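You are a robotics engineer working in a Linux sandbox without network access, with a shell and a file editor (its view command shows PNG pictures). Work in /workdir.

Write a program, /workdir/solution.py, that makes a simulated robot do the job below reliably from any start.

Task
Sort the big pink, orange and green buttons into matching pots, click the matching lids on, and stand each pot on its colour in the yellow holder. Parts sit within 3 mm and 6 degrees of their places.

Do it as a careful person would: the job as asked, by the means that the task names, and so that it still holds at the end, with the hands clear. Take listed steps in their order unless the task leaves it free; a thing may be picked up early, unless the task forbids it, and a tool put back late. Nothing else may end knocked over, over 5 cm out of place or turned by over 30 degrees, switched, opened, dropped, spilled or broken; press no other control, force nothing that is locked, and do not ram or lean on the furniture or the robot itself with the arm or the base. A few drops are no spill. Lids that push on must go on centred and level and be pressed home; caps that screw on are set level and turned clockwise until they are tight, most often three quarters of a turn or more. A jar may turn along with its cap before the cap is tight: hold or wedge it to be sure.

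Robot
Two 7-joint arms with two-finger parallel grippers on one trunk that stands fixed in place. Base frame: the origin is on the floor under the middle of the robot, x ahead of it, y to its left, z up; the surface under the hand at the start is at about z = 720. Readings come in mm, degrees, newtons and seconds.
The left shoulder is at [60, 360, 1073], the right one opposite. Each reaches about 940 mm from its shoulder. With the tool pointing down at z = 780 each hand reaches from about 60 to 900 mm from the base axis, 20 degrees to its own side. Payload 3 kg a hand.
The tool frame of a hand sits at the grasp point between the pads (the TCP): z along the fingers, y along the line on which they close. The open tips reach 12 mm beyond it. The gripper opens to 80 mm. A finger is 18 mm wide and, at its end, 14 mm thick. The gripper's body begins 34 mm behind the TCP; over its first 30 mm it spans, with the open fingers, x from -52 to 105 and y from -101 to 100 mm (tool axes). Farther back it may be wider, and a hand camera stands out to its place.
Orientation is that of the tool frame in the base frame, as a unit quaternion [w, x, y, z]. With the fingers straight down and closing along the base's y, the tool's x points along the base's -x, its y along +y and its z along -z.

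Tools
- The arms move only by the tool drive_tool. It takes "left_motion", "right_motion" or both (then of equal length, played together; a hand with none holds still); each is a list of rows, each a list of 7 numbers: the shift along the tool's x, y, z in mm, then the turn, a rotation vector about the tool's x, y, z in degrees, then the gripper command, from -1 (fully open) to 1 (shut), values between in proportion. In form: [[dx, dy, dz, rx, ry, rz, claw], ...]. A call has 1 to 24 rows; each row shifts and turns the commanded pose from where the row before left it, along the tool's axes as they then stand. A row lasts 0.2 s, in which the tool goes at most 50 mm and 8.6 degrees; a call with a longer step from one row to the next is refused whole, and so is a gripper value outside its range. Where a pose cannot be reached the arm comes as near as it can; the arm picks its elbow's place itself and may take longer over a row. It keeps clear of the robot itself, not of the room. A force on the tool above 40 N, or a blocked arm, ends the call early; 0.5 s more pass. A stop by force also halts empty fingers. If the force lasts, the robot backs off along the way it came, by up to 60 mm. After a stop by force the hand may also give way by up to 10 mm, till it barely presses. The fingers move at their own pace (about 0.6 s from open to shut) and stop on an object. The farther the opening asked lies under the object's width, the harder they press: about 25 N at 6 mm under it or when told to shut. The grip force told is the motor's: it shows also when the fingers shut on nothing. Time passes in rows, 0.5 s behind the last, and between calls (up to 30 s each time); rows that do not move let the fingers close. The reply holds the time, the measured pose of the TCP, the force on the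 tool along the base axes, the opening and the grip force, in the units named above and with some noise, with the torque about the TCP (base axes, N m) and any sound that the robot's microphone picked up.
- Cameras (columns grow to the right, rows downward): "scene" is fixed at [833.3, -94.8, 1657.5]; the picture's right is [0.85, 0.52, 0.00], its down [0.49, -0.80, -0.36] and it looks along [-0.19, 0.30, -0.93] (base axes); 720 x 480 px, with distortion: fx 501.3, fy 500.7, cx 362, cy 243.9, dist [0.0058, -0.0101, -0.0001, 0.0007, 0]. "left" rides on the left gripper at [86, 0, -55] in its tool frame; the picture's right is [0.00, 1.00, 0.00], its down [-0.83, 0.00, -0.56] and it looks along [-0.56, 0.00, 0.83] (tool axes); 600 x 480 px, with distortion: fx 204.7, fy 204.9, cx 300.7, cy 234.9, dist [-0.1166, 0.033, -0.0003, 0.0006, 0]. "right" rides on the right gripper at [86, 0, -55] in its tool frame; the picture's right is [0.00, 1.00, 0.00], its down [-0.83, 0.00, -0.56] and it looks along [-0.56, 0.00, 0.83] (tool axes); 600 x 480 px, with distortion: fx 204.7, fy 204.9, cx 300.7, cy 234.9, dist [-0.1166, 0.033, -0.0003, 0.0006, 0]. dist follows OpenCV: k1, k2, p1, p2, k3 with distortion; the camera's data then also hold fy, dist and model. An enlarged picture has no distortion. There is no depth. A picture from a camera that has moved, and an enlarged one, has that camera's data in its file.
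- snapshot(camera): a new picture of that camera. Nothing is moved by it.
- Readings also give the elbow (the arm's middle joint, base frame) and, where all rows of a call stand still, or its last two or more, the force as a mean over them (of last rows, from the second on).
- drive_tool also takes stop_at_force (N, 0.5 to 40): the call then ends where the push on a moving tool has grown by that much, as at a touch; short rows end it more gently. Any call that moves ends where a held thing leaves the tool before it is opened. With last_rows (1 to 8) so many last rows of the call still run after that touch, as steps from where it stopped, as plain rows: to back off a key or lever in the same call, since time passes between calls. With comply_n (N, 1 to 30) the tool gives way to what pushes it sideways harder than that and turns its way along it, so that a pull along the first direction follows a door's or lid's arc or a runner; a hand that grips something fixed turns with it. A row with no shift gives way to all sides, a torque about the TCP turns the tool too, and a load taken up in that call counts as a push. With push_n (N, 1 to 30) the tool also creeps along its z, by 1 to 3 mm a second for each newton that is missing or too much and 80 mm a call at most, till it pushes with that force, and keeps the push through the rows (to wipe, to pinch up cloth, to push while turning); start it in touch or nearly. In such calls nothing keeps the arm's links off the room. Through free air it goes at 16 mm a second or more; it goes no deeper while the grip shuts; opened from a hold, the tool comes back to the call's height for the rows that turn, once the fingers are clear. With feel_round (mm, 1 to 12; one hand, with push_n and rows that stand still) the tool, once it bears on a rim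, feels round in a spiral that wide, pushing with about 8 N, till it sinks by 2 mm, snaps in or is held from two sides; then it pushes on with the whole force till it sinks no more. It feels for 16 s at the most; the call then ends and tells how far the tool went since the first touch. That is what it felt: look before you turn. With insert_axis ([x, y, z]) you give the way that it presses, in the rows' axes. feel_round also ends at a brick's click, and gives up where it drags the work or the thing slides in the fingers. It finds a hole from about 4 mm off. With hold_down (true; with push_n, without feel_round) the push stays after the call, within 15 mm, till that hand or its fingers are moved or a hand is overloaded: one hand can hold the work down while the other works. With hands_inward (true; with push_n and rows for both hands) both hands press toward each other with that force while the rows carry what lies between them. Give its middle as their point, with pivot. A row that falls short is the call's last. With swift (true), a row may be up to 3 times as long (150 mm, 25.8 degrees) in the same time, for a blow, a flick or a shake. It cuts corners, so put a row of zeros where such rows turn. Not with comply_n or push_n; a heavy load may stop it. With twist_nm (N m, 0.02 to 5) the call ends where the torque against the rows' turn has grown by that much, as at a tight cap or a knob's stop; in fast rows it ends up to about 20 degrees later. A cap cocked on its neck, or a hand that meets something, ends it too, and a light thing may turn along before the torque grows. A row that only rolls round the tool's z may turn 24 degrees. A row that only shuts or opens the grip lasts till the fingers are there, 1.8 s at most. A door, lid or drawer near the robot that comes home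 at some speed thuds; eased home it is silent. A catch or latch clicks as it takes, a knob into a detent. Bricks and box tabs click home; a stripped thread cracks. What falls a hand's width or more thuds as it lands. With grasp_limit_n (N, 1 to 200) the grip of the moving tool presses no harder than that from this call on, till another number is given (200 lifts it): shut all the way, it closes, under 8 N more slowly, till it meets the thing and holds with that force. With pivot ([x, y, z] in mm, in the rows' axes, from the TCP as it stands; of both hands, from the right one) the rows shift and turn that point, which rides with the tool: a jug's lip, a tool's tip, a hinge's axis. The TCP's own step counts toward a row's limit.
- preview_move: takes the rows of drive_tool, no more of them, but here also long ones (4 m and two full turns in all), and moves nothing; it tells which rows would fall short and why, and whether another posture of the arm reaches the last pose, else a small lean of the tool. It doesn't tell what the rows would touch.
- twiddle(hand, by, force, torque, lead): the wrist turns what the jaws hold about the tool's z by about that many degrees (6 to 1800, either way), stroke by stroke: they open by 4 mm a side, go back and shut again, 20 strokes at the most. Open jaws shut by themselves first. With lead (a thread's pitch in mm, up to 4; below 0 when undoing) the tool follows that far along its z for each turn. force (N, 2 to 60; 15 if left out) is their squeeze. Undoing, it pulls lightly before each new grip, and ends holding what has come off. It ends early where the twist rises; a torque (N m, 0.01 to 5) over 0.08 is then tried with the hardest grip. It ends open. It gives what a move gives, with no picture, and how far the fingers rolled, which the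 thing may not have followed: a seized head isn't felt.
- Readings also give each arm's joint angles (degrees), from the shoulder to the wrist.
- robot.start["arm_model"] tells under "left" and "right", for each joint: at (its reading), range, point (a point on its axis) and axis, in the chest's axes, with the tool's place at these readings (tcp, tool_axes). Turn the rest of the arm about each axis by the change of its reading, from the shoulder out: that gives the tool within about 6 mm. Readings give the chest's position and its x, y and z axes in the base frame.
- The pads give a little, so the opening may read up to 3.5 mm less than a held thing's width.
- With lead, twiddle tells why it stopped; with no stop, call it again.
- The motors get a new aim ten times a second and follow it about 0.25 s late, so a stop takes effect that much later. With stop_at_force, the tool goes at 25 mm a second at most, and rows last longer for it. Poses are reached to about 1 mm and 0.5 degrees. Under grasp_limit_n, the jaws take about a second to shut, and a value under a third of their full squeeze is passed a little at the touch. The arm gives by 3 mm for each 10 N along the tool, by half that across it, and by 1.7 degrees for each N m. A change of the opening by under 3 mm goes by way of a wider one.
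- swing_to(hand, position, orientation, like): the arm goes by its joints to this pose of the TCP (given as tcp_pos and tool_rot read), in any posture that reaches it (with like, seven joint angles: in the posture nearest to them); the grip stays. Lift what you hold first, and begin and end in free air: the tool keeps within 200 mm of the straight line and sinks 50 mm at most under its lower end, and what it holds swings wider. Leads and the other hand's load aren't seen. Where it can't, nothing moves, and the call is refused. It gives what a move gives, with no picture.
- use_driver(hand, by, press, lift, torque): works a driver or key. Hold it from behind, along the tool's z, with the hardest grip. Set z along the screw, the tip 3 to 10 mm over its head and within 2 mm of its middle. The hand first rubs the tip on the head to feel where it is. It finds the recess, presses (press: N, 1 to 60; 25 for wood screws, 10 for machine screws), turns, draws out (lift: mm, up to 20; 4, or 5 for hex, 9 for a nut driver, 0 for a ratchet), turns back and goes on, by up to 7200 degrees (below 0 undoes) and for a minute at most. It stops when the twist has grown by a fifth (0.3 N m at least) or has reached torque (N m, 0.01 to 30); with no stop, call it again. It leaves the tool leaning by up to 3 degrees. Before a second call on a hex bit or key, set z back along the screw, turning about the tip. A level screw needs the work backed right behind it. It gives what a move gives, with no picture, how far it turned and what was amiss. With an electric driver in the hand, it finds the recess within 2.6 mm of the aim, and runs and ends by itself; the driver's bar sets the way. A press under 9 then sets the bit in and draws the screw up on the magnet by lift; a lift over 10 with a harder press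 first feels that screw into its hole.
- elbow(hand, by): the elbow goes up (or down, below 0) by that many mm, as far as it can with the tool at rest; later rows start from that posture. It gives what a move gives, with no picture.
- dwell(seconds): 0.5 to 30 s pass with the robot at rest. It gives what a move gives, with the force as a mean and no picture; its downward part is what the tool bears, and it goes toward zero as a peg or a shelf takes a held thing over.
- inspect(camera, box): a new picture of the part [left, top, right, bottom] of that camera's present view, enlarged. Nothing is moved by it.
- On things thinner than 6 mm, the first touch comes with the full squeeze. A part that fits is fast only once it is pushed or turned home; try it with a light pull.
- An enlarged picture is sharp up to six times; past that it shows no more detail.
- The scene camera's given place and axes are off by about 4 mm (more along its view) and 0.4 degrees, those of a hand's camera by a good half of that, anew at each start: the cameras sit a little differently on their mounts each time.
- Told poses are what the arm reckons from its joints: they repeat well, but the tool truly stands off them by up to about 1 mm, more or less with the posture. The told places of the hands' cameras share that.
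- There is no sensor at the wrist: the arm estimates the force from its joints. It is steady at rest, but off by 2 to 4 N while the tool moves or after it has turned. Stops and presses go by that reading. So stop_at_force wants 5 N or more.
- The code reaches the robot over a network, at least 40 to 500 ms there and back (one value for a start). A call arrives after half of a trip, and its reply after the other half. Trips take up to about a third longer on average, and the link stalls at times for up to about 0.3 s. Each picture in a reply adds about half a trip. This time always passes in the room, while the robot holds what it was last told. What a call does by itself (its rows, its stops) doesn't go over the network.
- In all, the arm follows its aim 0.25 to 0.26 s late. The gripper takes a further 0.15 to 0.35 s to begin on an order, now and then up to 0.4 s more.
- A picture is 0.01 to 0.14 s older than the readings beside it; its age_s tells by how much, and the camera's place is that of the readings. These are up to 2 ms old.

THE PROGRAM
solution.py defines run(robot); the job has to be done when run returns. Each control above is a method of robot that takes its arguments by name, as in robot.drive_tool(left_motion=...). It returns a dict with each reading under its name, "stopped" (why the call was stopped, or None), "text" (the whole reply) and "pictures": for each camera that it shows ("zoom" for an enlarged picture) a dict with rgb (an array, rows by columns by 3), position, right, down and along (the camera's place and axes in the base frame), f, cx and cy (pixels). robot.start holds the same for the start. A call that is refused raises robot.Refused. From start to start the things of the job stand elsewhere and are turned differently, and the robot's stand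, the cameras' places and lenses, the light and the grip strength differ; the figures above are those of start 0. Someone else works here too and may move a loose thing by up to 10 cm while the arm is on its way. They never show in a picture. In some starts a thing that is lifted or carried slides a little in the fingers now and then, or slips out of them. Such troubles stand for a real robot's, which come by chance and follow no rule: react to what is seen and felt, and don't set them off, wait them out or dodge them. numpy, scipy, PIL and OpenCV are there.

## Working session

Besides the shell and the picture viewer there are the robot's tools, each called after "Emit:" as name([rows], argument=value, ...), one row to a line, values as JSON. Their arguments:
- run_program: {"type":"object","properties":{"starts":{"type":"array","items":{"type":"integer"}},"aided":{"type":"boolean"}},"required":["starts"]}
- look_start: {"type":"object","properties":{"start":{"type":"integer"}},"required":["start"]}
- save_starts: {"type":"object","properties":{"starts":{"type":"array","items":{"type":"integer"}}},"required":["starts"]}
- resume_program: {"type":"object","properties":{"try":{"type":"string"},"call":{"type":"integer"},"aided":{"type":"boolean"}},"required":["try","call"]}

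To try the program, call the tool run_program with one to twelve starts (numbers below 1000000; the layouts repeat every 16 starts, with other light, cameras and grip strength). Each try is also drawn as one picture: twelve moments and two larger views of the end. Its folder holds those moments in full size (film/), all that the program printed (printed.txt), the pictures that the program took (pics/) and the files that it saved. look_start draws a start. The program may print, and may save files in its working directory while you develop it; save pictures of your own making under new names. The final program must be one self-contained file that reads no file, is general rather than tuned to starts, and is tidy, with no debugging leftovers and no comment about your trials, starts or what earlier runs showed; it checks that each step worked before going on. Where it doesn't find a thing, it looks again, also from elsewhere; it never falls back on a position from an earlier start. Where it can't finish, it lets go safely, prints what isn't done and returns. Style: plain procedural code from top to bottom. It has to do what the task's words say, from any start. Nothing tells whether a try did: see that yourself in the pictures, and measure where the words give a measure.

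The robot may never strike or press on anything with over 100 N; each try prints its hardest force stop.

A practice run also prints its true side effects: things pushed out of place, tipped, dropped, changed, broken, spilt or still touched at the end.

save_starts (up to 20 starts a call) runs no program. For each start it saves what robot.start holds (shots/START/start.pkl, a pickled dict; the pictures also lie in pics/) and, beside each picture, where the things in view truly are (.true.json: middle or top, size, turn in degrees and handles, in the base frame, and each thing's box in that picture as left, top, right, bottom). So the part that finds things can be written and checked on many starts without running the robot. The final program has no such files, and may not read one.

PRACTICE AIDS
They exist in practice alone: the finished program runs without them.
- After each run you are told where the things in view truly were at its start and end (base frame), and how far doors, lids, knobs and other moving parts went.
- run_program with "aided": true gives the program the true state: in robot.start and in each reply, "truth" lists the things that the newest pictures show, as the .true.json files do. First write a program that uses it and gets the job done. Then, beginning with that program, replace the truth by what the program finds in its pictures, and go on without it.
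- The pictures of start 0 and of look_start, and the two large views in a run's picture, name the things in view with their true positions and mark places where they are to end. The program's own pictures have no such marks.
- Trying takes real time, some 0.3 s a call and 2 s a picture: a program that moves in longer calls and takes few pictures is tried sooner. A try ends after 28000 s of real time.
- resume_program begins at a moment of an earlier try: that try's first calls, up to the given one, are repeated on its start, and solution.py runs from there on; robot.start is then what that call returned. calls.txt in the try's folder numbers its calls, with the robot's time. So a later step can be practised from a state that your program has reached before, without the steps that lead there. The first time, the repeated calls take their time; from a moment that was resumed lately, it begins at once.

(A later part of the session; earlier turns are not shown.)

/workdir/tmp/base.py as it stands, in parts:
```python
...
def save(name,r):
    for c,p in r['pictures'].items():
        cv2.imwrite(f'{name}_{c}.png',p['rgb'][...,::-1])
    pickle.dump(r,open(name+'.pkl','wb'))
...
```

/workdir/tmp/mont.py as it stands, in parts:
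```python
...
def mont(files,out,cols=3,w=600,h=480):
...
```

Emit:
run_program(starts=[2008,2009,2010,2011,2012,2013,2014,2015], aided=false)

```text
start 2008: the program ran to its end; ended at 716 s after 411 calls; force stops 0; side effects: none; picture: runs/016_start2008/film.png
truly, at the start (base frame, mm): pot holder middle [798.0, 150.0, 730.0], turned -91.0 degrees; coat button middle [778.0, 412.0, 724.0], turned -140.0 degrees; coat button middle [604.0, 242.0, 728.0], turned -56.0 degrees; coat button middle [556.0, 46.0, 724.0], turned 104.0 degrees; coat button middle [608.0, 404.0, 724.0], turned -73.0 degrees; coat button middle [706.0, 129.0, 728.0], turned -138.0 degrees; coat button middle [700.0, 377.0, 724.0], turned -179.0 degrees; coat button middle [819.0, 323.0, 724.0], turned -60.0 degrees; coat button middle [548.0, 165.0, 724.0], turned 15.0 degrees; coat button middle [620.0, 307.0, 728.0], turned 15.0 degrees; button pot middle [712.0, 13.0, 735.0], turned -167.0 degrees; button pot middle [827.0, -126.0, 735.0], turned 172.0 degrees; button pot middle [751.0, -127.0, 735.0], turned -132.0 degrees; pot lid middle [628.0, -143.0, 725.0], turned -97.0 degrees; pot lid middle [599.0, -44.0, 725.0], turned -70.0 degrees; pot lid middle [634.0, 40.0, 725.0], turned -85.0 degrees
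truly, at the end (base frame, mm): pot holder middle [799.0, 150.0, 730.0], turned -92.0 degrees; coat button middle [798.0, 82.0, 733.0], turned 103.0 degrees; button pot middle [801.0, 217.0, 740.0], turned -167.0 degrees; button pot middle [800.0, 151.0, 740.0], turned 171.0 degrees; button pot middle [797.0, 82.0, 740.0], turned -130.0 degrees; pot lid middle [801.0, 217.0, 754.0], turned -90.0 degrees; pot lid middle [800.0, 151.0, 754.0], turned -73.0 degrees; pot lid middle [797.0, 82.0, 754.0], turned -70.0 degrees; coat button middle [654.0, 241.0, 728.0], turned -6.0 degrees; sorting tub lid middle [885.0, 425.0, 723.0], turned -6.0 degrees; shallow button tub middle [652.0, 215.0, 727.0], turned -90.0 degrees; coat button middle [700.0, 190.0, 728.0], turned -6.0 degrees; 11 mm shirt button middle [912.0, 324.0, 724.0], turned -86.0 degrees; shirt button tub lid middle [930.0, 310.0, 759.0], turned -82.0 degrees; 11 mm shirt button middle [914.0, 311.0, 724.0], turned -8.0 degrees; coat button middle [605.0, 139.0, 728.0], turned -47.0 degrees
Done: all pots are filled, closed and in the holder.

start 2009: the program ran to its end; ended at 789 s after 450 calls; force stops 0; side effects: none; picture: runs/016_start2009/film.png
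truly, at the start (base frame, mm): pot holder middle [792.0, 125.0, 730.0], turned -90.0 degrees; coat button middle [832.0, 285.0, 724.0], turned -151.0 degrees; coat button middle [584.0, 69.0, 724.0], turned -96.0 degrees; coat button middle [712.0, 240.0, 728.0], turned 0.0 degrees; coat button middle [687.0, 73.0, 724.0], turned -129.0 degrees; coat button middle [732.0, 410.0, 724.0], turned 72.0 degrees; coat button middle [630.0, -55.0, 724.0], turned 54.0 degrees; coat button middle [548.0, 227.0, 724.0], turned -68.0 degrees; coat button middle [617.0, 292.0, 728.0], turned -119.0 degrees; coat button middle [602.0, 243.0, 728.0], turned -15.0 degrees; button pot middle [766.0, -70.0, 735.0], turned -178.0 degrees; button pot middle [827.0, -140.0, 735.0], turned -67.0 degrees; button pot middle [702.0, -44.0, 735.0], turned -83.0 degrees; pot lid middle [682.0, -154.0, 725.0], turned -137.0 degrees; pot lid middle [603.0, -119.0, 725.0], turned 85.0 degrees; pot lid middle [582.0, 10.0, 725.0], turned -1.0 degrees
truly, at the end (base frame, mm): pot holder middle [792.0, 125.0, 730.0], turned -90.0 degrees; coat button middle [794.0, 59.0, 740.0], turned -1.0 degrees; coat button middle [793.0, 59.0, 733.0], turned -134.0 degrees; button pot middle [792.0, 193.0, 740.0], turned -177.0 degrees; button pot middle [792.0, 125.0, 740.0], turned -69.0 degrees; button pot middle [791.0, 58.0, 740.0], turned -85.0 degrees; pot lid middle [792.0, 193.0, 754.0], turned -115.0 degrees; pot lid middle [792.0, 125.0, 754.0], turned 81.0 degrees; pot lid middle [791.0, 58.0, 754.0], turned 1.0 degrees; coat button middle [654.0, 241.0, 728.0], turned -6.0 degrees; sorting tub middle [885.0, 570.0, 740.0], turned -6.0 degrees; sorting tub lid middle [885.0, 425.0, 723.0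], turned -6.0 degrees; shallow button tub middle [652.0, 215.0, 727.0], turned -90.0 degrees; coat button middle [701.0, 190.0, 728.0], turned -5.0 degrees; 11 mm shirt button middle [912.0, 324.0, 724.0], turned -86.0 degrees; shirt button tub lid middle [930.0, 310.0, 759.0], turned -82.0 degrees
Done: all pots are filled, closed and in the holder.

start 2010: the program ran to its end; ended at 708 s after 367 calls; force stops 0; side effects: none; picture: runs/016_start2010/film.png
truly, at the start (base frame, mm): pot holder middle [740.0, 78.0, 730.0], turned -95.0 degrees; coat button middle [721.0, 238.0, 724.0], turned 144.0 degrees; coat button middle [541.0, 180.0, 728.0], turned -4.0 degrees; coat button middle [495.0, 174.0, 724.0], turned -143.0 degrees; coat button middle [733.0, 301.0, 724.0], turned 16.0 degrees; coat button middle [559.0, 375.0, 724.0], turned 122.0 degrees; coat button middle [496.0, -200.0, 724.0], turned 69.0 degrees; coat button middle [686.0, 381.0, 724.0], turned -23.0 degrees; coat button middle [671.0, 328.0, 724.0], turned 70.0 degrees; coat button middle [726.0, -127.0, 724.0], turned 163.0 degrees; button pot middle [644.0, 3.0, 735.0], turned -98.0 degrees; button pot middle [696.0, -211.0, 735.0], turned 137.0 degrees; button pot middle [658.0, -75.0, 735.0], turned -137.0 degrees; pot lid middle [559.0, -210.0, 725.0], turned 88.0 degrees; pot lid middle [553.0, -127.0, 725.0], turned -85.0 degrees; pot lid middle [515.0, -41.0, 725.0], turned -27.0 degrees
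truly, at the end (base frame, mm): pot holder middle [740.0, 78.0, 730.0], turned -95.0 degrees; coat button middle [739.0, 74.0, 733.0], turned 71.0 degrees; coat button middle [746.0, 148.0, 733.0], turned -6.0 degrees; coat button middle [746.0, 148.0, 740.0], turned 66.0 degrees; coat button middle [737.0, 74.0, 740.0], turned -25.0 degrees; button pot middle [747.0, 147.0, 740.0], turned -102.0 degrees; button pot middle [740.0, 77.0, 740.0], turned 138.0 degrees; button pot middle [734.0, 11.0, 740.0], turned -140.0 degrees; pot lid middle [747.0, 147.0, 754.0], turned 83.0 degrees; pot lid middle [740.0, 77.0, 754.0], turned -84.0 degrees; pot lid middle [734.0, 11.0, 754.0], turned -51.0 degrees; sorting tub middle [835.0, 520.0, 740.0], turned -6.0 degrees; sorting tub lid middle [835.0, 375.0, 723.0], turned -6.0 degrees; coat button middle [604.0, 191.0, 728.0], turned -6.0 degrees; shallow button tub middle [602.0, 165.0, 727.0], turned -90.0 degrees; 11 mm shirt button middle [862.0, 274.0, 724.0], turned -86.0 degrees
truly, parts that move: scale tare button slides from 0 (shut) to 2 (open) mm: -0 at the start, -0 to -0 on the way, -0 at the end
Done: all pots are filled, closed and in the holder.

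start 2011: the program ran to its end; ended at 731 s after 420 calls; force stops 0; side effects: none; picture: runs/016_start2011/film.png
truly, at the start (base frame, mm): pot holder middle [842.0, 25.0, 730.0], turned -90.0 degrees; coat button middle [683.0, 322.0, 724.0], turned -106.0 degrees; coat button middle [604.0, 59.0, 724.0], turned -116.0 degrees; coat button middle [825.0, 278.0, 724.0], turned -54.0 degrees; coat button middle [863.0, 210.0, 724.0], turned 34.0 degrees; coat button middle [652.0, 186.0, 728.0], turned -112.0 degrees; coat button middle [595.0, 161.0, 724.0], turned -18.0 degrees; coat button middle [750.0, 191.0, 728.0], turned -45.0 degrees; coat button middle [688.0, 93.0, 728.0], turned 36.0 degrees; coat button middle [749.0, 39.0, 728.0], turned -6.0 degrees; button pot middle [802.0, -201.0, 735.0], turned -2.0 degrees; button pot middle [790.0, -127.0, 735.0], turned 133.0 degrees; button pot middle [725.0, -215.0, 735.0], turned -24.0 degrees; pot lid middle [630.0, -237.0, 725.0], turned 127.0 degrees; pot lid middle [747.0, -43.0, 725.0], turned 75.0 degrees; pot lid middle [648.0, -105.0, 725.0], turned 71.0 degrees
truly, at the end (base frame, mm): pot holder middle [842.0, 25.0, 730.0], turned -90.0 degrees; coat button middle [842.0, 90.0, 733.0], turned -114.0 degrees; coat button middle [837.0, 26.0, 740.0], turned -46.0 degrees; coat button middle [839.0, 28.0, 733.0], turned 91.0 degrees; button pot middle [841.0, 94.0, 740.0], turned 2.0 degrees; button pot middle [842.0, 26.0, 740.0], turned -159.0 degrees; button pot middle [842.0, -42.0, 740.0], turned 34.0 degrees; pot lid middle [841.0, 94.0, 754.0], turned 130.0 degrees; pot lid middle [842.0, 26.0, 754.0], turned 143.0 degrees; pot lid middle [842.0, -42.0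, 754.0], turned 130.0 degrees; sorting tub middle [935.0, 470.0, 740.0], turned -6.0 degrees; sorting tub lid middle [935.0, 325.0, 723.0], turned -6.0 degrees; coat button middle [704.0, 141.0, 728.0], turned -6.0 degrees
Done: all pots are filled, closed and in the holder.

start 2012: the program ran to its end; ended at 703 s after 372 calls; force stops 0; side effects: none; picture: runs/016_start2012/film.png
truly, at the start (base frame, mm): pot holder middle [803.0, 87.0, 730.0], turned -86.0 degrees; coat button middle [616.0, 138.0, 728.0], turned -13.0 degrees; coat button middle [760.0, 361.0, 724.0], turned -134.0 degrees; coat button middle [831.0, 274.0, 724.0], turned 106.0 degrees; coat button middle [777.0, 228.0, 724.0], turned 79.0 degrees; coat button middle [648.0, 307.0, 724.0], turned 11.0 degrees; coat button middle [682.0, 239.0, 728.0], turned -39.0 degrees; coat button middle [696.0, -7.0, 724.0], turned 86.0 degrees; coat button middle [706.0, 86.0, 728.0], turned -135.0 degrees; coat button middle [624.0, 372.0, 724.0], turned -79.0 degrees; button pot middle [600.0, 4.0, 735.0], turned 116.0 degrees; button pot middle [676.0, -198.0, 735.0], turned 178.0 degrees; button pot middle [698.0, -74.0, 735.0], turned -80.0 degrees; pot lid middle [592.0, -197.0, 725.0], turned -58.0 degrees; pot lid middle [749.0, -174.0, 725.0], turned -92.0 degrees; pot lid middle [615.0, -93.0, 725.0], turned 15.0 degrees
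truly, at the end (base frame, mm): pot holder middle [803.0, 87.0, 730.0], turned -86.0 degrees; coat button middle [802.0, 89.0, 740.0], turned -18.0 degrees; coat button middle [805.0, 18.0, 740.0], turned 104.0 degrees; coat button middle [806.0, 18.0, 733.0], turned 78.0 degrees; coat button middle [802.0, 89.0, 733.0], turned -140.0 degrees; button pot middle [798.0, 155.0, 740.0], turned 116.0 degrees; button pot middle [803.0, 88.0, 740.0], turned 170.0 degrees; button pot middle [809.0, 20.0, 740.0], turned -82.0 degrees; pot lid middle [798.0, 155.0, 754.0], turned -58.0 degrees; pot lid middle [803.0, 88.0, 754.0], turned -101.0 degrees; pot lid middle [809.0, 20.0, 754.0], turned 12.0 degrees; sorting tub middle [885.0, 520.0, 740.0], turned -6.0 degrees; sorting tub lid middle [885.0, 375.0, 723.0], turned -6.0 degrees; coat button middle [654.0, 191.0, 728.0], turned -6.0 degrees; shallow button tub middle [652.0, 165.0, 727.0], turned -90.0 degrees; coat button middle [700.0, 140.0, 728.0], turned -6.0 degrees
Done: all pots are filled, closed and in the holder.

start 2013: the program ran to its end; ended at 659 s after 406 calls; force stops 0; side effects: none; picture: runs/016_start2013/film.png
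truly, at the start (base frame, mm): pot holder middle [786.0, -17.0, 730.0], turned -91.0 degrees; coat button middle [656.0, 148.0, 728.0], turned -37.0 degrees; coat button middle [548.0, 77.0, 724.0], turned 39.0 degrees; coat button middle [616.0, 258.0, 724.0], turned -131.0 degrees; coat button middle [578.0, -185.0, 724.0], turned 32.0 degrees; coat button middle [753.0, -203.0, 724.0], turned 40.0 degrees; coat button middle [550.0, 7.0, 724.0], turned -144.0 degrees; coat button middle [768.0, 259.0, 724.0], turned 163.0 degrees; coat button middle [807.0, 142.0, 724.0], turned 92.0 degrees; coat button middle [754.0, 174.0, 724.0], turned 122.0 degrees; button pot middle [683.0, -112.0, 735.0], turned 81.0 degrees; button pot middle [714.0, -300.0, 735.0], turned -167.0 degrees; button pot middle [652.0, -226.0, 735.0], turned 91.0 degrees; pot lid middle [566.0, -257.0, 725.0], turned -115.0 degrees; pot lid middle [786.0, -305.0, 725.0], turned 176.0 degrees; pot lid middle [614.0, -122.0, 725.0], turned -88.0 degrees
truly, at the end (base frame, mm): pot holder middle [786.0, -18.0, 730.0], turned -91.0 degrees; coat button middle [787.0, 49.0, 740.0], turned 35.0 degrees; coat button middle [783.0, -18.0, 733.0], turned 14.0 degrees; coat button middle [787.0, 50.0, 733.0], turned -145.0 degrees; button pot middle [787.0, 50.0, 740.0], turned 77.0 degrees; button pot middle [785.0, -18.0, 740.0], turned 171.0 degrees; button pot middle [786.0, -85.0, 740.0], turned 94.0 degrees; pot lid middle [787.0, 50.0, 754.0], turned -120.0 degrees; pot lid middle [785.0, -18.0, 754.0], turned 155.0 degrees; pot lid middle [786.0, -85.0, 754.0], turned -84.0 degrees; sorting tub middle [885.0, 420.0, 740.0], turned -6.0 degrees; thread spool middle [835.0, -220.0,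 741.0], turned -90.0 degrees; sorting tub lid middle [885.0, 275.0, 723.0], turned -6.0 degrees
Done: all pots are filled, closed and in the holder.

start 2014: the program ran to its end; ended at 905 s after 492 calls; force stops 0; side effects: none; picture: runs/016_start2014/film.png
truly, at the start (base frame, mm): pot holder middle [852.0, 31.0, 730.0], turned -92.0 degrees; coat button middle [631.0, 305.0, 724.0], turned -18.0 degrees; coat button middle [773.0, -64.0, 724.0], turned -52.0 degrees; coat button middle [697.0, 281.0, 724.0], turned 11.0 degrees; coat button middle [721.0, -108.0, 724.0], turned 78.0 degrees; coat button middle [732.0, -156.0, 724.0], turned 75.0 degrees; coat button middle [827.0, 279.0, 724.0], turned 95.0 degrees; coat button middle [863.0, 220.0, 724.0], turned -171.0 degrees; coat button middle [729.0, 21.0, 728.0], turned 12.0 degrees; coat button middle [689.0, 348.0, 724.0], turned 1.0 degrees; button pot middle [839.0, -262.0, 735.0], turned 117.0 degrees; button pot middle [763.0, -227.0, 735.0], turned -39.0 degrees; button pot middle [804.0, -140.0, 735.0], turned 99.0 degrees; pot lid middle [651.0, -238.0, 725.0], turned -168.0 degrees; pot lid middle [650.0, -161.0, 725.0], turned 11.0 degrees; pot lid middle [656.0, -60.0, 725.0], turned 17.0 degrees
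truly, at the end (base frame, mm): pot holder middle [852.0, 31.0, 730.0], turned -93.0 degrees; coat button middle [852.0, 30.0, 733.0], turned 44.0 degrees; button pot middle [856.0, 99.0, 740.0], turned 120.0 degrees; button pot middle [853.0, 31.0, 740.0], turned -70.0 degrees; button pot middle [849.0, -36.0, 740.0], turned 122.0 degrees; pot lid middle [856.0, 99.0, 754.0], turned -164.0 degrees; pot lid middle [853.0, 31.0, 754.0], turned -22.0 degrees; pot lid middle [849.0, -36.0, 754.0], turned 53.0 degrees; sorting tub lid middle [935.0, 325.0, 723.0], turned -6.0 degrees; coat button middle [704.0, 141.0, 728.0], turned -6.0 degrees
Done: all pots are filled, closed and in the holder.

start 2015: the program ran to its end; ended at 818 s after 473 calls; force stops 0; side effects: none; picture: runs/016_start2015/film.png
truly, at the start (base frame, mm): pot holder middle [792.0, 125.0, 730.0], turned -90.0 degrees; coat button middle [720.0, 127.0, 728.0], turned 166.0 degrees; coat button middle [573.0, 380.0, 724.0], turned -155.0 degrees; coat button middle [597.0, 202.0, 728.0], turned -40.0 degrees; coat button middle [768.0, 406.0, 724.0], turned 139.0 degrees; coat button middle [830.0, 289.0, 724.0], turned -124.0 degrees; coat button middle [702.0, 36.0, 724.0], turned -84.0 degrees; coat button middle [649.0, 411.0, 724.0], turned -135.0 degrees; coat button middle [717.0, 274.0, 728.0], turned 47.0 degrees; coat button middle [556.0, 25.0, 724.0], turned 154.0 degrees; button pot middle [630.0, 30.0, 735.0], turned -138.0 degrees; button pot middle [775.0, -80.0, 735.0], turned 72.0 degrees; button pot middle [669.0, -50.0, 735.0], turned -65.0 degrees; pot lid middle [577.0, -148.0, 725.0], turned 45.0 degrees; pot lid middle [584.0, -60.0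, 725.0], turned -23.0 degrees; pot lid middle [683.0, -149.0, 725.0], turned 121.0 degrees
truly, at the end (base frame, mm): pot holder middle [792.0, 125.0, 730.0], turned -90.0 degrees; coat button middle [794.0, 123.0, 733.0], turned -112.0 degrees; button pot middle [793.0, 194.0, 740.0], turned -139.0 degrees; button pot middle [792.0, 125.0, 740.0], turned 164.0 degrees; pot lid middle [793.0, 194.0, 754.0], turned 45.0 degrees; pot lid middle [792.0, 125.0, 754.0], turned 72.0 degrees; pot lid middle [793.0, 57.0, 754.0], turned 123.0 degrees; sorting tub middle [885.0, 570.0, 740.0], turned -6.0 degrees; coat button middle [659.0, 230.0, 728.0], turned -7.0 degrees; sorting tub lid middle [885.0, 425.0, 723.0], turned -6.0 degrees; shallow button tub middle [656.0, 204.0, 727.0], turned -91.0 degrees; coat button middle [705.0, 178.0, 728.0], turned -6.0 degrees; 11 mm shirt button middle [912.0, 324.0, 724.0], turned -86.0 degrees; shirt button tub lid middle [930.0, 310.0, 759.0], turned -82.0 degrees; 11 mm shirt button middle [914.0, 311.0, 724.0], turned -8.0 degrees; shirt button tub middle [930.0, 310.0, 740.0], turned -82.0 degrees
Done: all pots are filled, closed and in the holder.
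```

```bash
cd /workdir && cat > tmp/ends.py <<'EOF'
import sys,glob
from PIL import Image, ImageDraw
dirs=sorted(glob.glob(sys.argv[1]))
W,H=400,260
cols=4
rows=(len(dirs)*2+cols-1)//cols
out=Image.new('RGB',(cols*W,rows*H))
k=0
for d in dirs:
    fs=sorted(glob.glob(d+'/film/*.png'))
    for f in (fs[0],fs[-1]):
        im=Image.open(f).convert('RGB')
        w,h=im.size
        im=im.crop((int(w*.15),int(h*.2),w,h)).resize((W,H),Image.LANCZOS)
        ImageDraw.Draw(im).text((3,3),d[-9:]+' '+f.split('/')[-1],fill=(255,0,0))
        out.paste(im,((k%cols)*W,(k//cols)*H));k+=1
out.save(sys.argv[2])
EOF
python tmp/ends.py 'runs/015_start*' tmp/ends015.png
```

```text
(no output)
```

```bash
cd /workdir && python tmp/ends.py 'runs/016_start*' tmp/ends016.png; for d in runs/016_start*; do echo $d snapshots $(grep -c snapshot $d/calls.txt) inspects $(grep -c inspect $d/calls.txt); done; awk '{$1="";$2="";$3=""; print}' runs/01[56]_start*/calls.txt | sort | uniq -c | sort -rn | head -20
```

```text
runs/016_start2008 snapshots 72 inspects 48
runs/016_start2009 snapshots 90 inspects 49
runs/016_start2010 snapshots 72 inspects 45
runs/016_start2011 snapshots 90 inspects 48
runs/016_start2012 snapshots 72 inspects 46
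runs/016_start2013 snapshots 90 inspects 46
runs/016_start2014 snapshots 90 inspects 52
runs/016_start2015 snapshots 108 inspects 49
   4492    drive_tool
   1314    snapshot
    757    inspect
```

View /workdir/tmp/ends015.png

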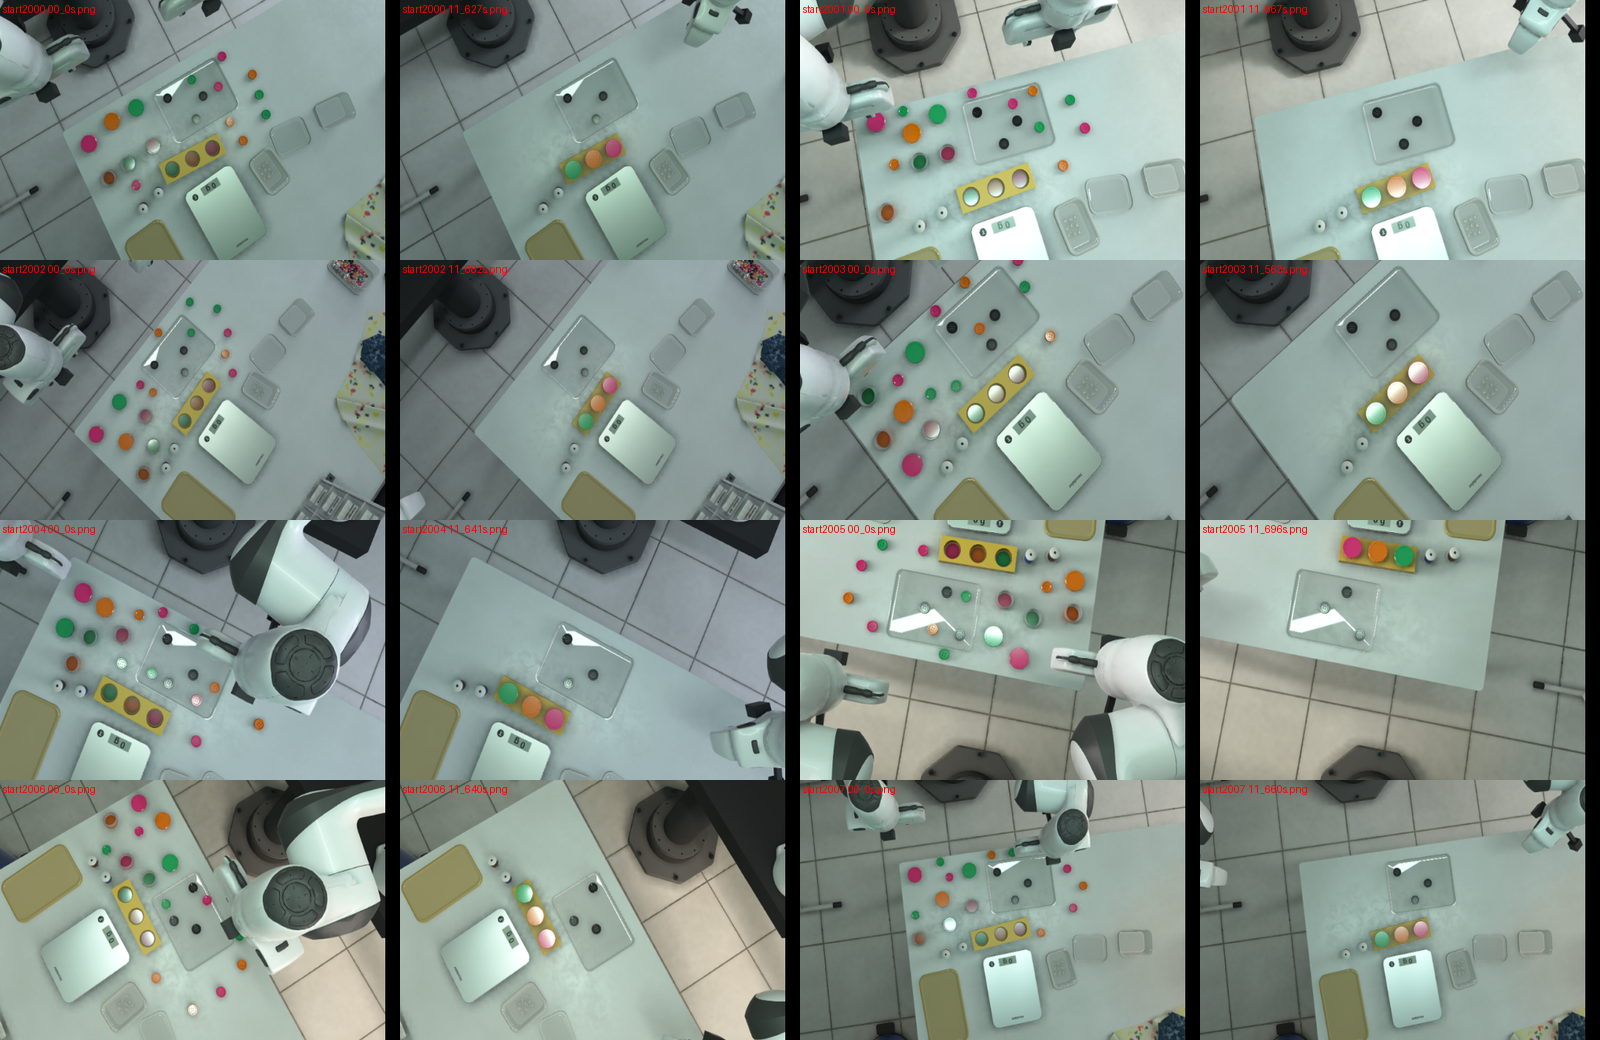

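View /workdir/tmp/ends016.png

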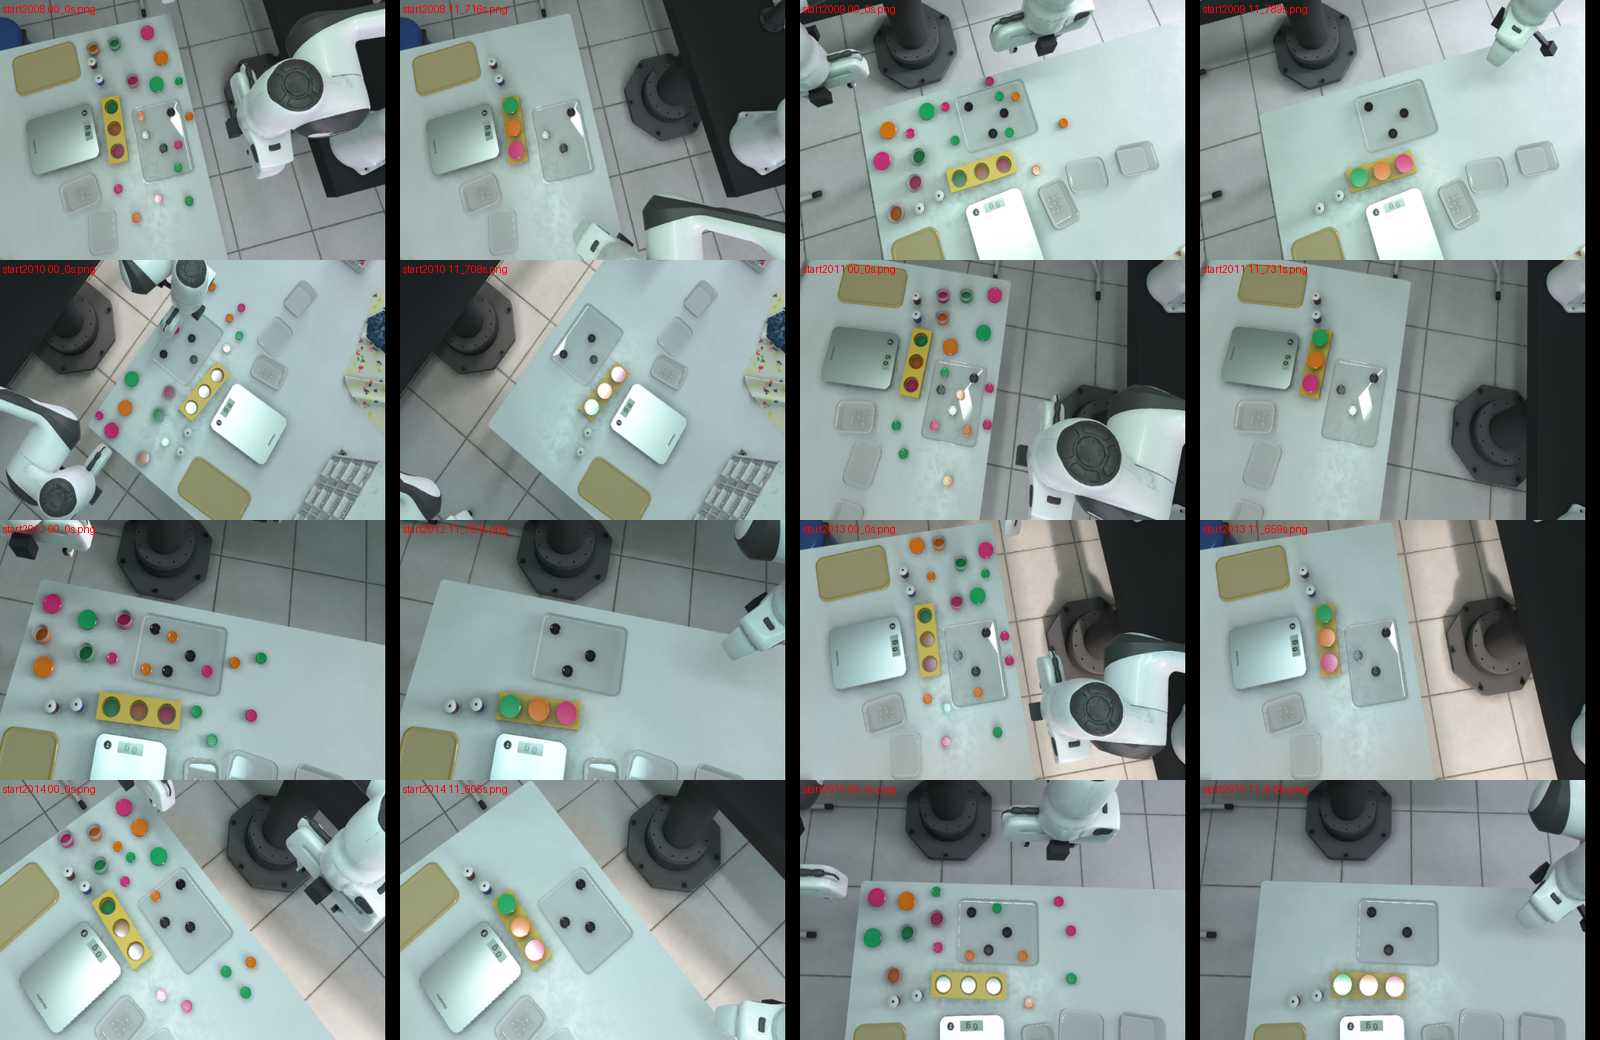

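```bash
cd /workdir && ls runs/016_start2015/pics | head -30; ls runs/016_start2015/pics | wc -l; cat > tmp/seq.py <<'EOF'
import sys
for d in sys.argv[1:]:
    L=[l.split() for l in open(d+'/calls.txt')]
    s='';out=[];n=0;last=None
    for l in L:
        k=l[3]
        if k=='snapshot':
            if n%18==0: out.append('\n  SURVEY@%s(%ss)'%(l[0],l[1]))
            n+=1
        elif k=='inspect': out.append('i%s'%l[0])
    print(d,' '.join(out))
EOF
python tmp/seq.py runs/015_start2004 runs/015_start2006 runs/016_start2009 runs/016_start2011 runs/016_start2013 runs/016_start2014 runs/016_start2015; cat tmp/mont.py; cat src/z_debug.py
```

```text
000_left.json
000_left.png
000_right.json
000_right.png
000_scene.json
000_scene.png
005_left.json
005_left.png
006_right.json
006_right.png
009_left.json
009_left.png
010_right.json
010_right.png
012_left.json
012_left.png
013_right.json
013_right.png
016_left.json
016_left.png
017_right.json
017_right.png
019_left.json
019_left.png
020_right.json
020_right.png
023_left.json
023_left.png
024_right.json
024_right.png
320
runs/015_start2004 
  SURVEY@4(8.2s) i32 i39 i45 i47 i53 i59 i61 i67 i73 i75 i81 i87 i91 
  SURVEY@96(153.5s) i124 i130 i136 i140 i148 i154 i158 i164 i170 i173 i181 i187 i189 i196 i202 
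  SURVEY@206(339.3s) i234 i240 i249 i251 i257 i266 i268 i274 i283 
  SURVEY@287(465.8s) i315 i322 i332 i336 i343 i353 i357 i364 i372 
  SURVEY@377(608.7s)
runs/015_start2006 
  SURVEY@4(8.2s) i32 i38 i44 i48 i55 i61 i63 i69 i75 i77 i83 i89 i93 i99 i105 i107 i113 i120 i122 i129 i135 i137 i145 i153 i155 
  SURVEY@168(267.6s) i196 
  SURVEY@200(308.4s) i228 i235 i242 
  SURVEY@246(366.4s) i274 i282 i291 i295 i301 i309 i311 i317 i325 
  SURVEY@329(486.4s) i357 i363 i373 i375 i381 i390 i394 i402 i411 
  SURVEY@416(611.4s)
runs/016_start2009 
  SURVEY@4(8.7s) i32 i39 i45 i49 i56 i62 i64 i70 i76 i80 i87 i93 i95 i101 i107 
  SURVEY@111(191.8s) i139 i145 i152 i156 i169 i176 i183 i186 i200 i207 i214 i217 i231 i238 i244 
  SURVEY@247(445.9s) i275 i281 i290 i292 i298 i305 i307 i313 i321 
  SURVEY@325(581.4s) i353 i360 i369 i371 i378 i387 i391 i405 i411 i419 
  SURVEY@423(751.9s)
runs/016_start2011 
  SURVEY@4(8.6s) i32 i38 i45 i47 i53 i59 i61 i67 i73 i75 i82 i88 i92 
  SURVEY@96(167.7s) i124 i136 i144 i151 i153 i161 i169 i173 i180 i186 i188 i194 i200 i202 i209 i216 
  SURVEY@220(393.0s) i248 i255 i263 i265 i271 i278 i280 i286 i294 
  SURVEY@298(524.5s) i326 i332 i341 i343 i350 i359 i361 i373 i380 i389 
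  SURVEY@393(694.5s)
runs/016_start2013 
  SURVEY@4(8.9s) i32 i38 i44 i46 i52 i58 
  SURVEY@63(100.8s) i91 i98 i104 i106 i112 i118 i122 i128 i134 i136 i142 i148 i152 i159 i165 i169 i182 i189 i195 i197 i203 i209 
  SURVEY@213(361.8s) i241 i247 i255 i257 i264 i271 i273 i279 i288 
  SURVEY@292(485.8s) i320 i326 i335 i339 i345 i355 i359 i365 i375 
  SURVEY@379(625.2s)
runs/016_start2014 
  SURVEY@4(9.3s) i32 i38 i44 i46 i53 i59 i61 i67 i73 i75 i81 i87 i91 i103 i111 i117 i121 i133 i139 i146 i150 i163 i171 i179 i183 i196 
  SURVEY@207(392.6s) i235 i238 i242 i255 i262 i268 
  SURVEY@273(517.3s) i301 i308 i315 i317 i323 i332 i334 i341 i350 
  SURVEY@354(658.5s) i382 i388 i397 i399 i413 i420 i428 i432 i445 i451 i461 
  SURVEY@465(867.3s)
runs/016_start2015 
  SURVEY@4(9.0s) i32 i38 i44 i46 i53 i59 i63 i72 i80 i86 i90 i98 i104 i106 i112 i118 i121 
  SURVEY@131(234.8s) i159 
  SURVEY@176(323.2s) i204 i212 i218 i220 i226 i232 i236 i250 i256 i262 i266 i274 i280 
  SURVEY@285(522.8s) i313 i320 i327 i329 i335 i343 i345 i352 i359 
  SURVEY@363(651.3s) i391 i398 i408 i410 i416 i426 i428 i434 i442 
  SURVEY@446(782.6s)
import cv2,numpy as np,sys
def mont(files,out,cols=3,w=600,h=480):
    ims=[]
    for f in files:
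        im=cv2.imread(f) if isinstance(f,str) else f
        s=min(w/im.shape[1],h/im.shape[0]); im=cv2.resize(im,None,fx=s,fy=s,interpolation=cv2.INTER_AREA)[:h,:w]
        o=np.zeros((h,w,3),np.uint8); o[:im.shape[0],:im.shape[1]]=im
        if isinstance(f,str): cv2.putText(o,f.split('/')[-1][:-4],(4,16),0,0.5,(0,0,255),1)
        ims.append(o)
    while len(ims)%cols: ims.append(np.zeros((h,w,3),np.uint8))
    cv2.imwrite(out,np.vstack([np.hstack(ims[i:i+cols]) for i in range(0,len(ims),cols)]))
if __name__=='__main__':
    c=int(sys.argv[1]); w=int(sys.argv[2]); mont(sys.argv[3:],'/workdir/tmp/a.png',c,w,w*4//5)


# ---- development only
import pickle, traceback, time as _time
np.set_printoptions(precision=1, suppress=True, linewidth=250)
_L = {'f': None, 'truth': [], 'n': 0, 'depth': 0, 't': 0}
def _log(*a):
    print('  ' * _L['depth'], *a, file=_L['f'], flush=True)
class _Proxy:
    def __init__(s, r): s.r = r; s.start = r.start; s.Refused = r.Refused
    def __getattr__(s, name):
        def call(**kw):
            out = getattr(s.r, name)(**kw); _L['n'] += 1
            if out.get('pictures'):
                _L['truth'] = out.get('truth', []); _L['pic'] = _L['n']; _L.setdefault('seen', []).extend(_L['truth'])
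            if name == 'swing_to': _log('FAIL swing', kw)
            if name == 'drive_tool':
                _L['t'] = out['time']
                hs = [h for h in HANDS if h + '_motion' in kw]
                if len(hs) == 1 or out['stopped']:
                    h = hs[0]
                    extra = [l for l in out['text'].split('\n') if not l.startswith(('left', 'right', 'chest', 'time', 'stops so'))]
                    _log('.', _L['n'], out['time'], h, len(kw[h + '_motion']), {k: v for k, v in kw.items() if 'motion' not in k and 'axis' not in k} or '', out[h + '_tcp_pos'], 'F', out[h + '_ft_force'], 'w', out[h + '_gripper_width'], out[h + '_finger_force'], 'J', np.round(out[h + '_joint angles']).astype(int), *extra)
            return out
        return call
def _name(t): return '%s %s %s' % (t['colour'], t['kind'], t['pose'])
def _true(kind, pose):
    key = {'button': 'coat button', 'lid': 'pot lid', 'hole': 'pot holder'}.get(kind, 'button pot')
    mid = placed(np.array([0, 0, HEIGHT['pot' if key == 'button pot' else kind] / 2]), pose)
    ts = [t for t in _L['truth'] if t['name'] == key]
    if not ts: return ''
    t = min(ts, key=lambda t: np.linalg.norm(t['centre'] - mid))
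    return 'err %s tilt %s' % (mid - t['centre'], t['tilt'])
def _wrap(name, before=None, after=None):
    f = globals().get(name)
    if f is None: return
    def g(*a, **k):
        if before: _log(name, '#%d' % _L['n'], before(*a, **k))
        _L['depth'] += bool(before)
        try: r = f(*a, **k)
        finally: _L['depth'] -= bool(before)
        if after: _log('FAIL' if r is False or r is np.False_ else '=', name, '#%d' % _L['n'], after(r, *a, **k))
        return r
    globals()[name] = g
def _surveyed(r, w, *a):
    _L['truth'] = _L.pop('seen', [])
    if 'clutter' in w:
        im = cv2.applyColorMap((w['clutter'] * 5.5).astype(np.uint8), cv2.COLORMAP_TURBO)
        for t in w['things']: cv2.circle(im, tuple(((t['pose'][:2] - CORNER) / CELL)[::-1].astype(int).tolist()), int(RADIUS[t['kind']] / CELL), (255, 255, 255))
        cv2.imwrite('map%d.png' % w['sweeps'], im)
    odd = {(t['name'][-3:], tuple(map(int, t['centre'])), t['tilt']) for t in _L['truth'] if 2 < t['tilt'] < (178 if 'coat' in t['name'] else 181)}
    return ' '.join('%s:%d' % (k, len(select(w, k))) for k in RADIUS) + ' mounts %s' % w['mounts'] + ' tilted %s' % odd + ''.join('\n      . %s %.2f %s' % (_name(t), t['score'], _true(t['kind'], t['pose'])) for t in w['things'])
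def _potted(r, w, h, aim, pot):
    return [(t['name'][-3:], (np.array(t['centre']) - pot['pose'][:3]).round().astype(int).tolist(), t['tilt']) for t in _L['truth'] if gap(t['centre'], pot['pose']) < 25]
def _presurvey(w, *a):
    _L['seen'] = []; return 't=%s' % _L['t']
def _pretransfer(w, a, b=None):
    pickle.dump({k: v for k, v in w.items() if k not in ('robot', 'reply')}, open('world%d.pkl' % _L['n'], 'wb'))
    return 't=%s %s -> %s' % (_L['t'], _name(a), b and _name(b))
_wrap('survey', _presurvey, _surveyed)
_wrap('transfer', _pretransfer, lambda r, *a: '')
_wrap('plan', None, lambda r, *a: r and '%s direct=%s merit %.1f room %s take %s put %s' % (r['hand'], r['direct'], r['merit'], round(r['room'], 1), r['take'], r['put']))
_wrap('plan_righting', None, lambda r, *a: 'FAIL? %s' % r)
_wrap('locate', None, lambda r, pic, t, *a: '%s %.2f %s' % (_name(t), match(pic, t['kind'], t['colour'], t['pose']), _true(t['kind'], t['pose'])))
def _grip(r, w, h, pic):
    p = held_pose(w[h], *measured(w, h)); t = w[h]['held']
    return 'foot %s pose %s %.2f %s' % (w[h]['foot'], p, match(pic, t['kind'], t['colour'], p, 0.7), _true(t['kind'], p))
_wrap('check_grip', lambda w, h, pic: 'prior %s' % _true(w[h]['held']['kind'], held_pose(w[h], *measured(w, h))), _grip)
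_wrap('stack_count', None, lambda r, *a: r)
_wrap('take_stock', None, lambda r, w: '%s %s %s' % (r and 'FAIL %s' % r, dict(w['buttons']), dict(w['potted'])))
_wrap('find_astray', None, lambda r, p, k, *a: 'FAIL? %s %s' % (a, [(_name(t), t['score']) for t in r]))
for _n in ('pick', 'carry', 'set_down', 'slide_free', 'put_back', 'press_home'): _wrap(_n, None, lambda r, *a, **k: '')
_settle = settle
def settle(w, h, x):
    r = _settle(w, h, x)
    if not r: _log('FAIL settle')
    return r
for _k, _f in list(FINISH.items()):
    _wrap(_f.__name__, lambda w, h, aim, t: aim, _potted); FINISH[_k] = globals()[_f.__name__]
_run = run
def run(robot):
    _L['f'] = open('log.txt', 'w'); t = _time.time()
    try: _run(_Proxy(robot))
    except Exception: _log('FAIL crash', traceback.format_exc()); raise
    _log('real', _time.time() - t)
```

```bash
cd /workdir && cat tmp/t10.py; ls runs/015_start2004/pics | grep zoom | grep png | tr '\n' ' '; python tmp/mont.py 3 500 runs/015_start2004/pics/092_zoom.png runs/015_start2006/pics/156_zoom.png runs/015_start2006/pics/197_zoom.png runs/016_start2009/pics/108_zoom.png runs/016_start2011/pics/093_zoom.png runs/016_start2013/pics/059_zoom.png runs/016_start2014/pics/197_zoom.png runs/016_start2015/pics/122_zoom.png runs/016_start2015/pics/160_zoom.png
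```

```text
import sys,glob,time,pickle,numpy as np
sys.path[:0]=['/workdir/tmp','/workdir/src']
import whole as V, sv
from collections import Counter
np.set_printoptions(precision=1,suppress=True,linewidth=250)
def world_at(d,n):
    ws=sorted(glob.glob(d+'/world*.pkl'),key=lambda f:int(f.split('world')[-1][:-4]))
    ws=[f for f in ws if int(f.split('world')[-1][:-4])<n] or ws[:1]
    w=pickle.load(open(ws[-1],'rb'))
    for k in ('buttons','failures','searches'): w.setdefault(k,Counter())
    w['buttons']=Counter(dict.fromkeys(V.COLOURS,3))
    return w
def redo(d,n):
    w=world_at(d,n); pics=sv.load(d,n); V.sweep=lambda w: pics
    t=time.time(); V.survey(w); print(d,n,'%.0fs'%(time.time()-t),V.missing(w),dict(w['potted']))
    return w,pics
if __name__=='__main__':
    w,pics=redo(sys.argv[1],int(sys.argv[2]))
    for t in w['things']:
        tg=V.select(w,V.STAGES.get(t['kind']),t['colour'])
        print(t['colour'],t['kind'],t['pose'],'%.2f'%t['score'],tg and V.plan(w,t,tg[0]))
037_zoom.png 046_zoom.png 053_zoom.png 056_zoom.png 064_zoom.png 071_zoom.png 073_zoom.png 081_zoom.png 088_zoom.png 091_zoom.png 098_zoom.png 105_zoom.png 110_zoom.png 148_zoom.png 155_zoom.png 162_zoom.png 166_zoom.png 176_zoom.png 182_zoom.png 187_zoom.png 194_zoom.png 200_zoom.png 204_zoom.png 213_zoom.png 219_zoom.png 222_zoom.png 229_zoom.png 236_zoom.png 270_zoom.png 277_zoom.png 286_zoom.png 289_zoom.png 295_zoom.png 305_zoom.png 307_zoom.png 313_zoom.png 323_zoom.png 357_zoom.png 364_zoom.png 375_zoom.png 379_zoom.png 386_zoom.png 397_zoom.png 401_zoom.png 409_zoom.png 417_zoom.png [ WARN:0@0.009] global loadsave.cpp:275 findDecoder imread_('runs/015_start2004/pics/092_zoom.png'): can't open/read file: check file path/integrity
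Traceback (most recent call last):
  File "/workdir/tmp/mont.py", line 13, in <module>
    c=int(sys.argv[1]); w=int(sys.argv[2]); mont(sys.argv[3:],'/workdir/tmp/a.png',c,w,w*4//5)
                                            ~~~~^^^^^^^^^^^^^^^^^^^^^^^^^^^^^^^^^^^^^^^^^^^^^^
  File "/workdir/tmp/mont.py", line 6, in mont
    s=min(w/im.shape[1],h/im.shape[0]); im=cv2.resize(im,None,fx=s,fy=s,interpolation=cv2.INTER_AREA)[:h,:w]
            ^^^^^^^^
AttributeError: 'NoneType' object has no attribute 'shape'
```

```bash
cd /workdir && cat tmp/sv.py | head -40; cat > tmp/why.py <<'EOF'
import sys,glob
sys.path.insert(0,'/workdir/tmp')
from mont import mont
import cv2
def pic(d,call):
    L=[l.split() for l in open(d+'/calls.txt')]
    L=[int(l[0]) for l in L if l[3] in('inspect','snapshot')]
    fs=[f for f in sorted(glob.glob(d+'/pics/*.png')) if '/000_' not in f]
    assert len(fs)==len(L),(len(fs),len(L))
    return fs[L.index(call)]
if __name__=='__main__':
    ims=[]
    for a in sys.argv[3:]:
        s,c=a.split(':'); d=sorted(glob.glob('/workdir/runs/*_start'+s))[-1]
        for k in c.split(','):
            im=cv2.imread(pic(d,int(k))); cv2.putText(im,s+':'+k,(5,30),0,1,(0,0,255),2); ims.append(im)
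    w=int(sys.argv[2]); mont(ims,'/workdir/tmp/a.png',int(sys.argv[1]),w,w*4//5)
EOF
python tmp/why.py 3 480 2004:91 2006:155,196 2009:107 2011:92 2013:58 2014:196 2015:121,159
```

```text
import sys,re,glob,cv2,json,pickle,numpy as np
sys.path[:0]=['/workdir/tmp','/workdir/src']
import whole as V
from t7 import loadpic
def surveys(d):
    log=open(d+'/log.txt').read()
    ends=[int(n) for n in re.findall(r'(?:=|FAIL) survey #(\d+)',log)]
    calls=[int(l.split()[0]) for l in open(d+'/calls.txt') if 'snapshot' in l]
    fs=sorted([f for f in glob.glob(d+'/pics/*t.png') if '/000_' not in f],key=lambda f:int(re.findall(r'/(\d+)_\w+.png',f)[0]))
    calls=calls[len(calls)-len(fs):]
    return {e:[f for c,f in zip(calls,fs) if c<=e][-18:] for e in ends}
def load(d,n):
    mounts=pickle.load(open(sorted(glob.glob(d+'/world*.pkl'))[0],'rb'))['mounts']
    pics=[loadpic(f,re.findall(r'_(left|right).png',f)[0],mounts,285) for f in surveys(d)[n]]
    return pics
```

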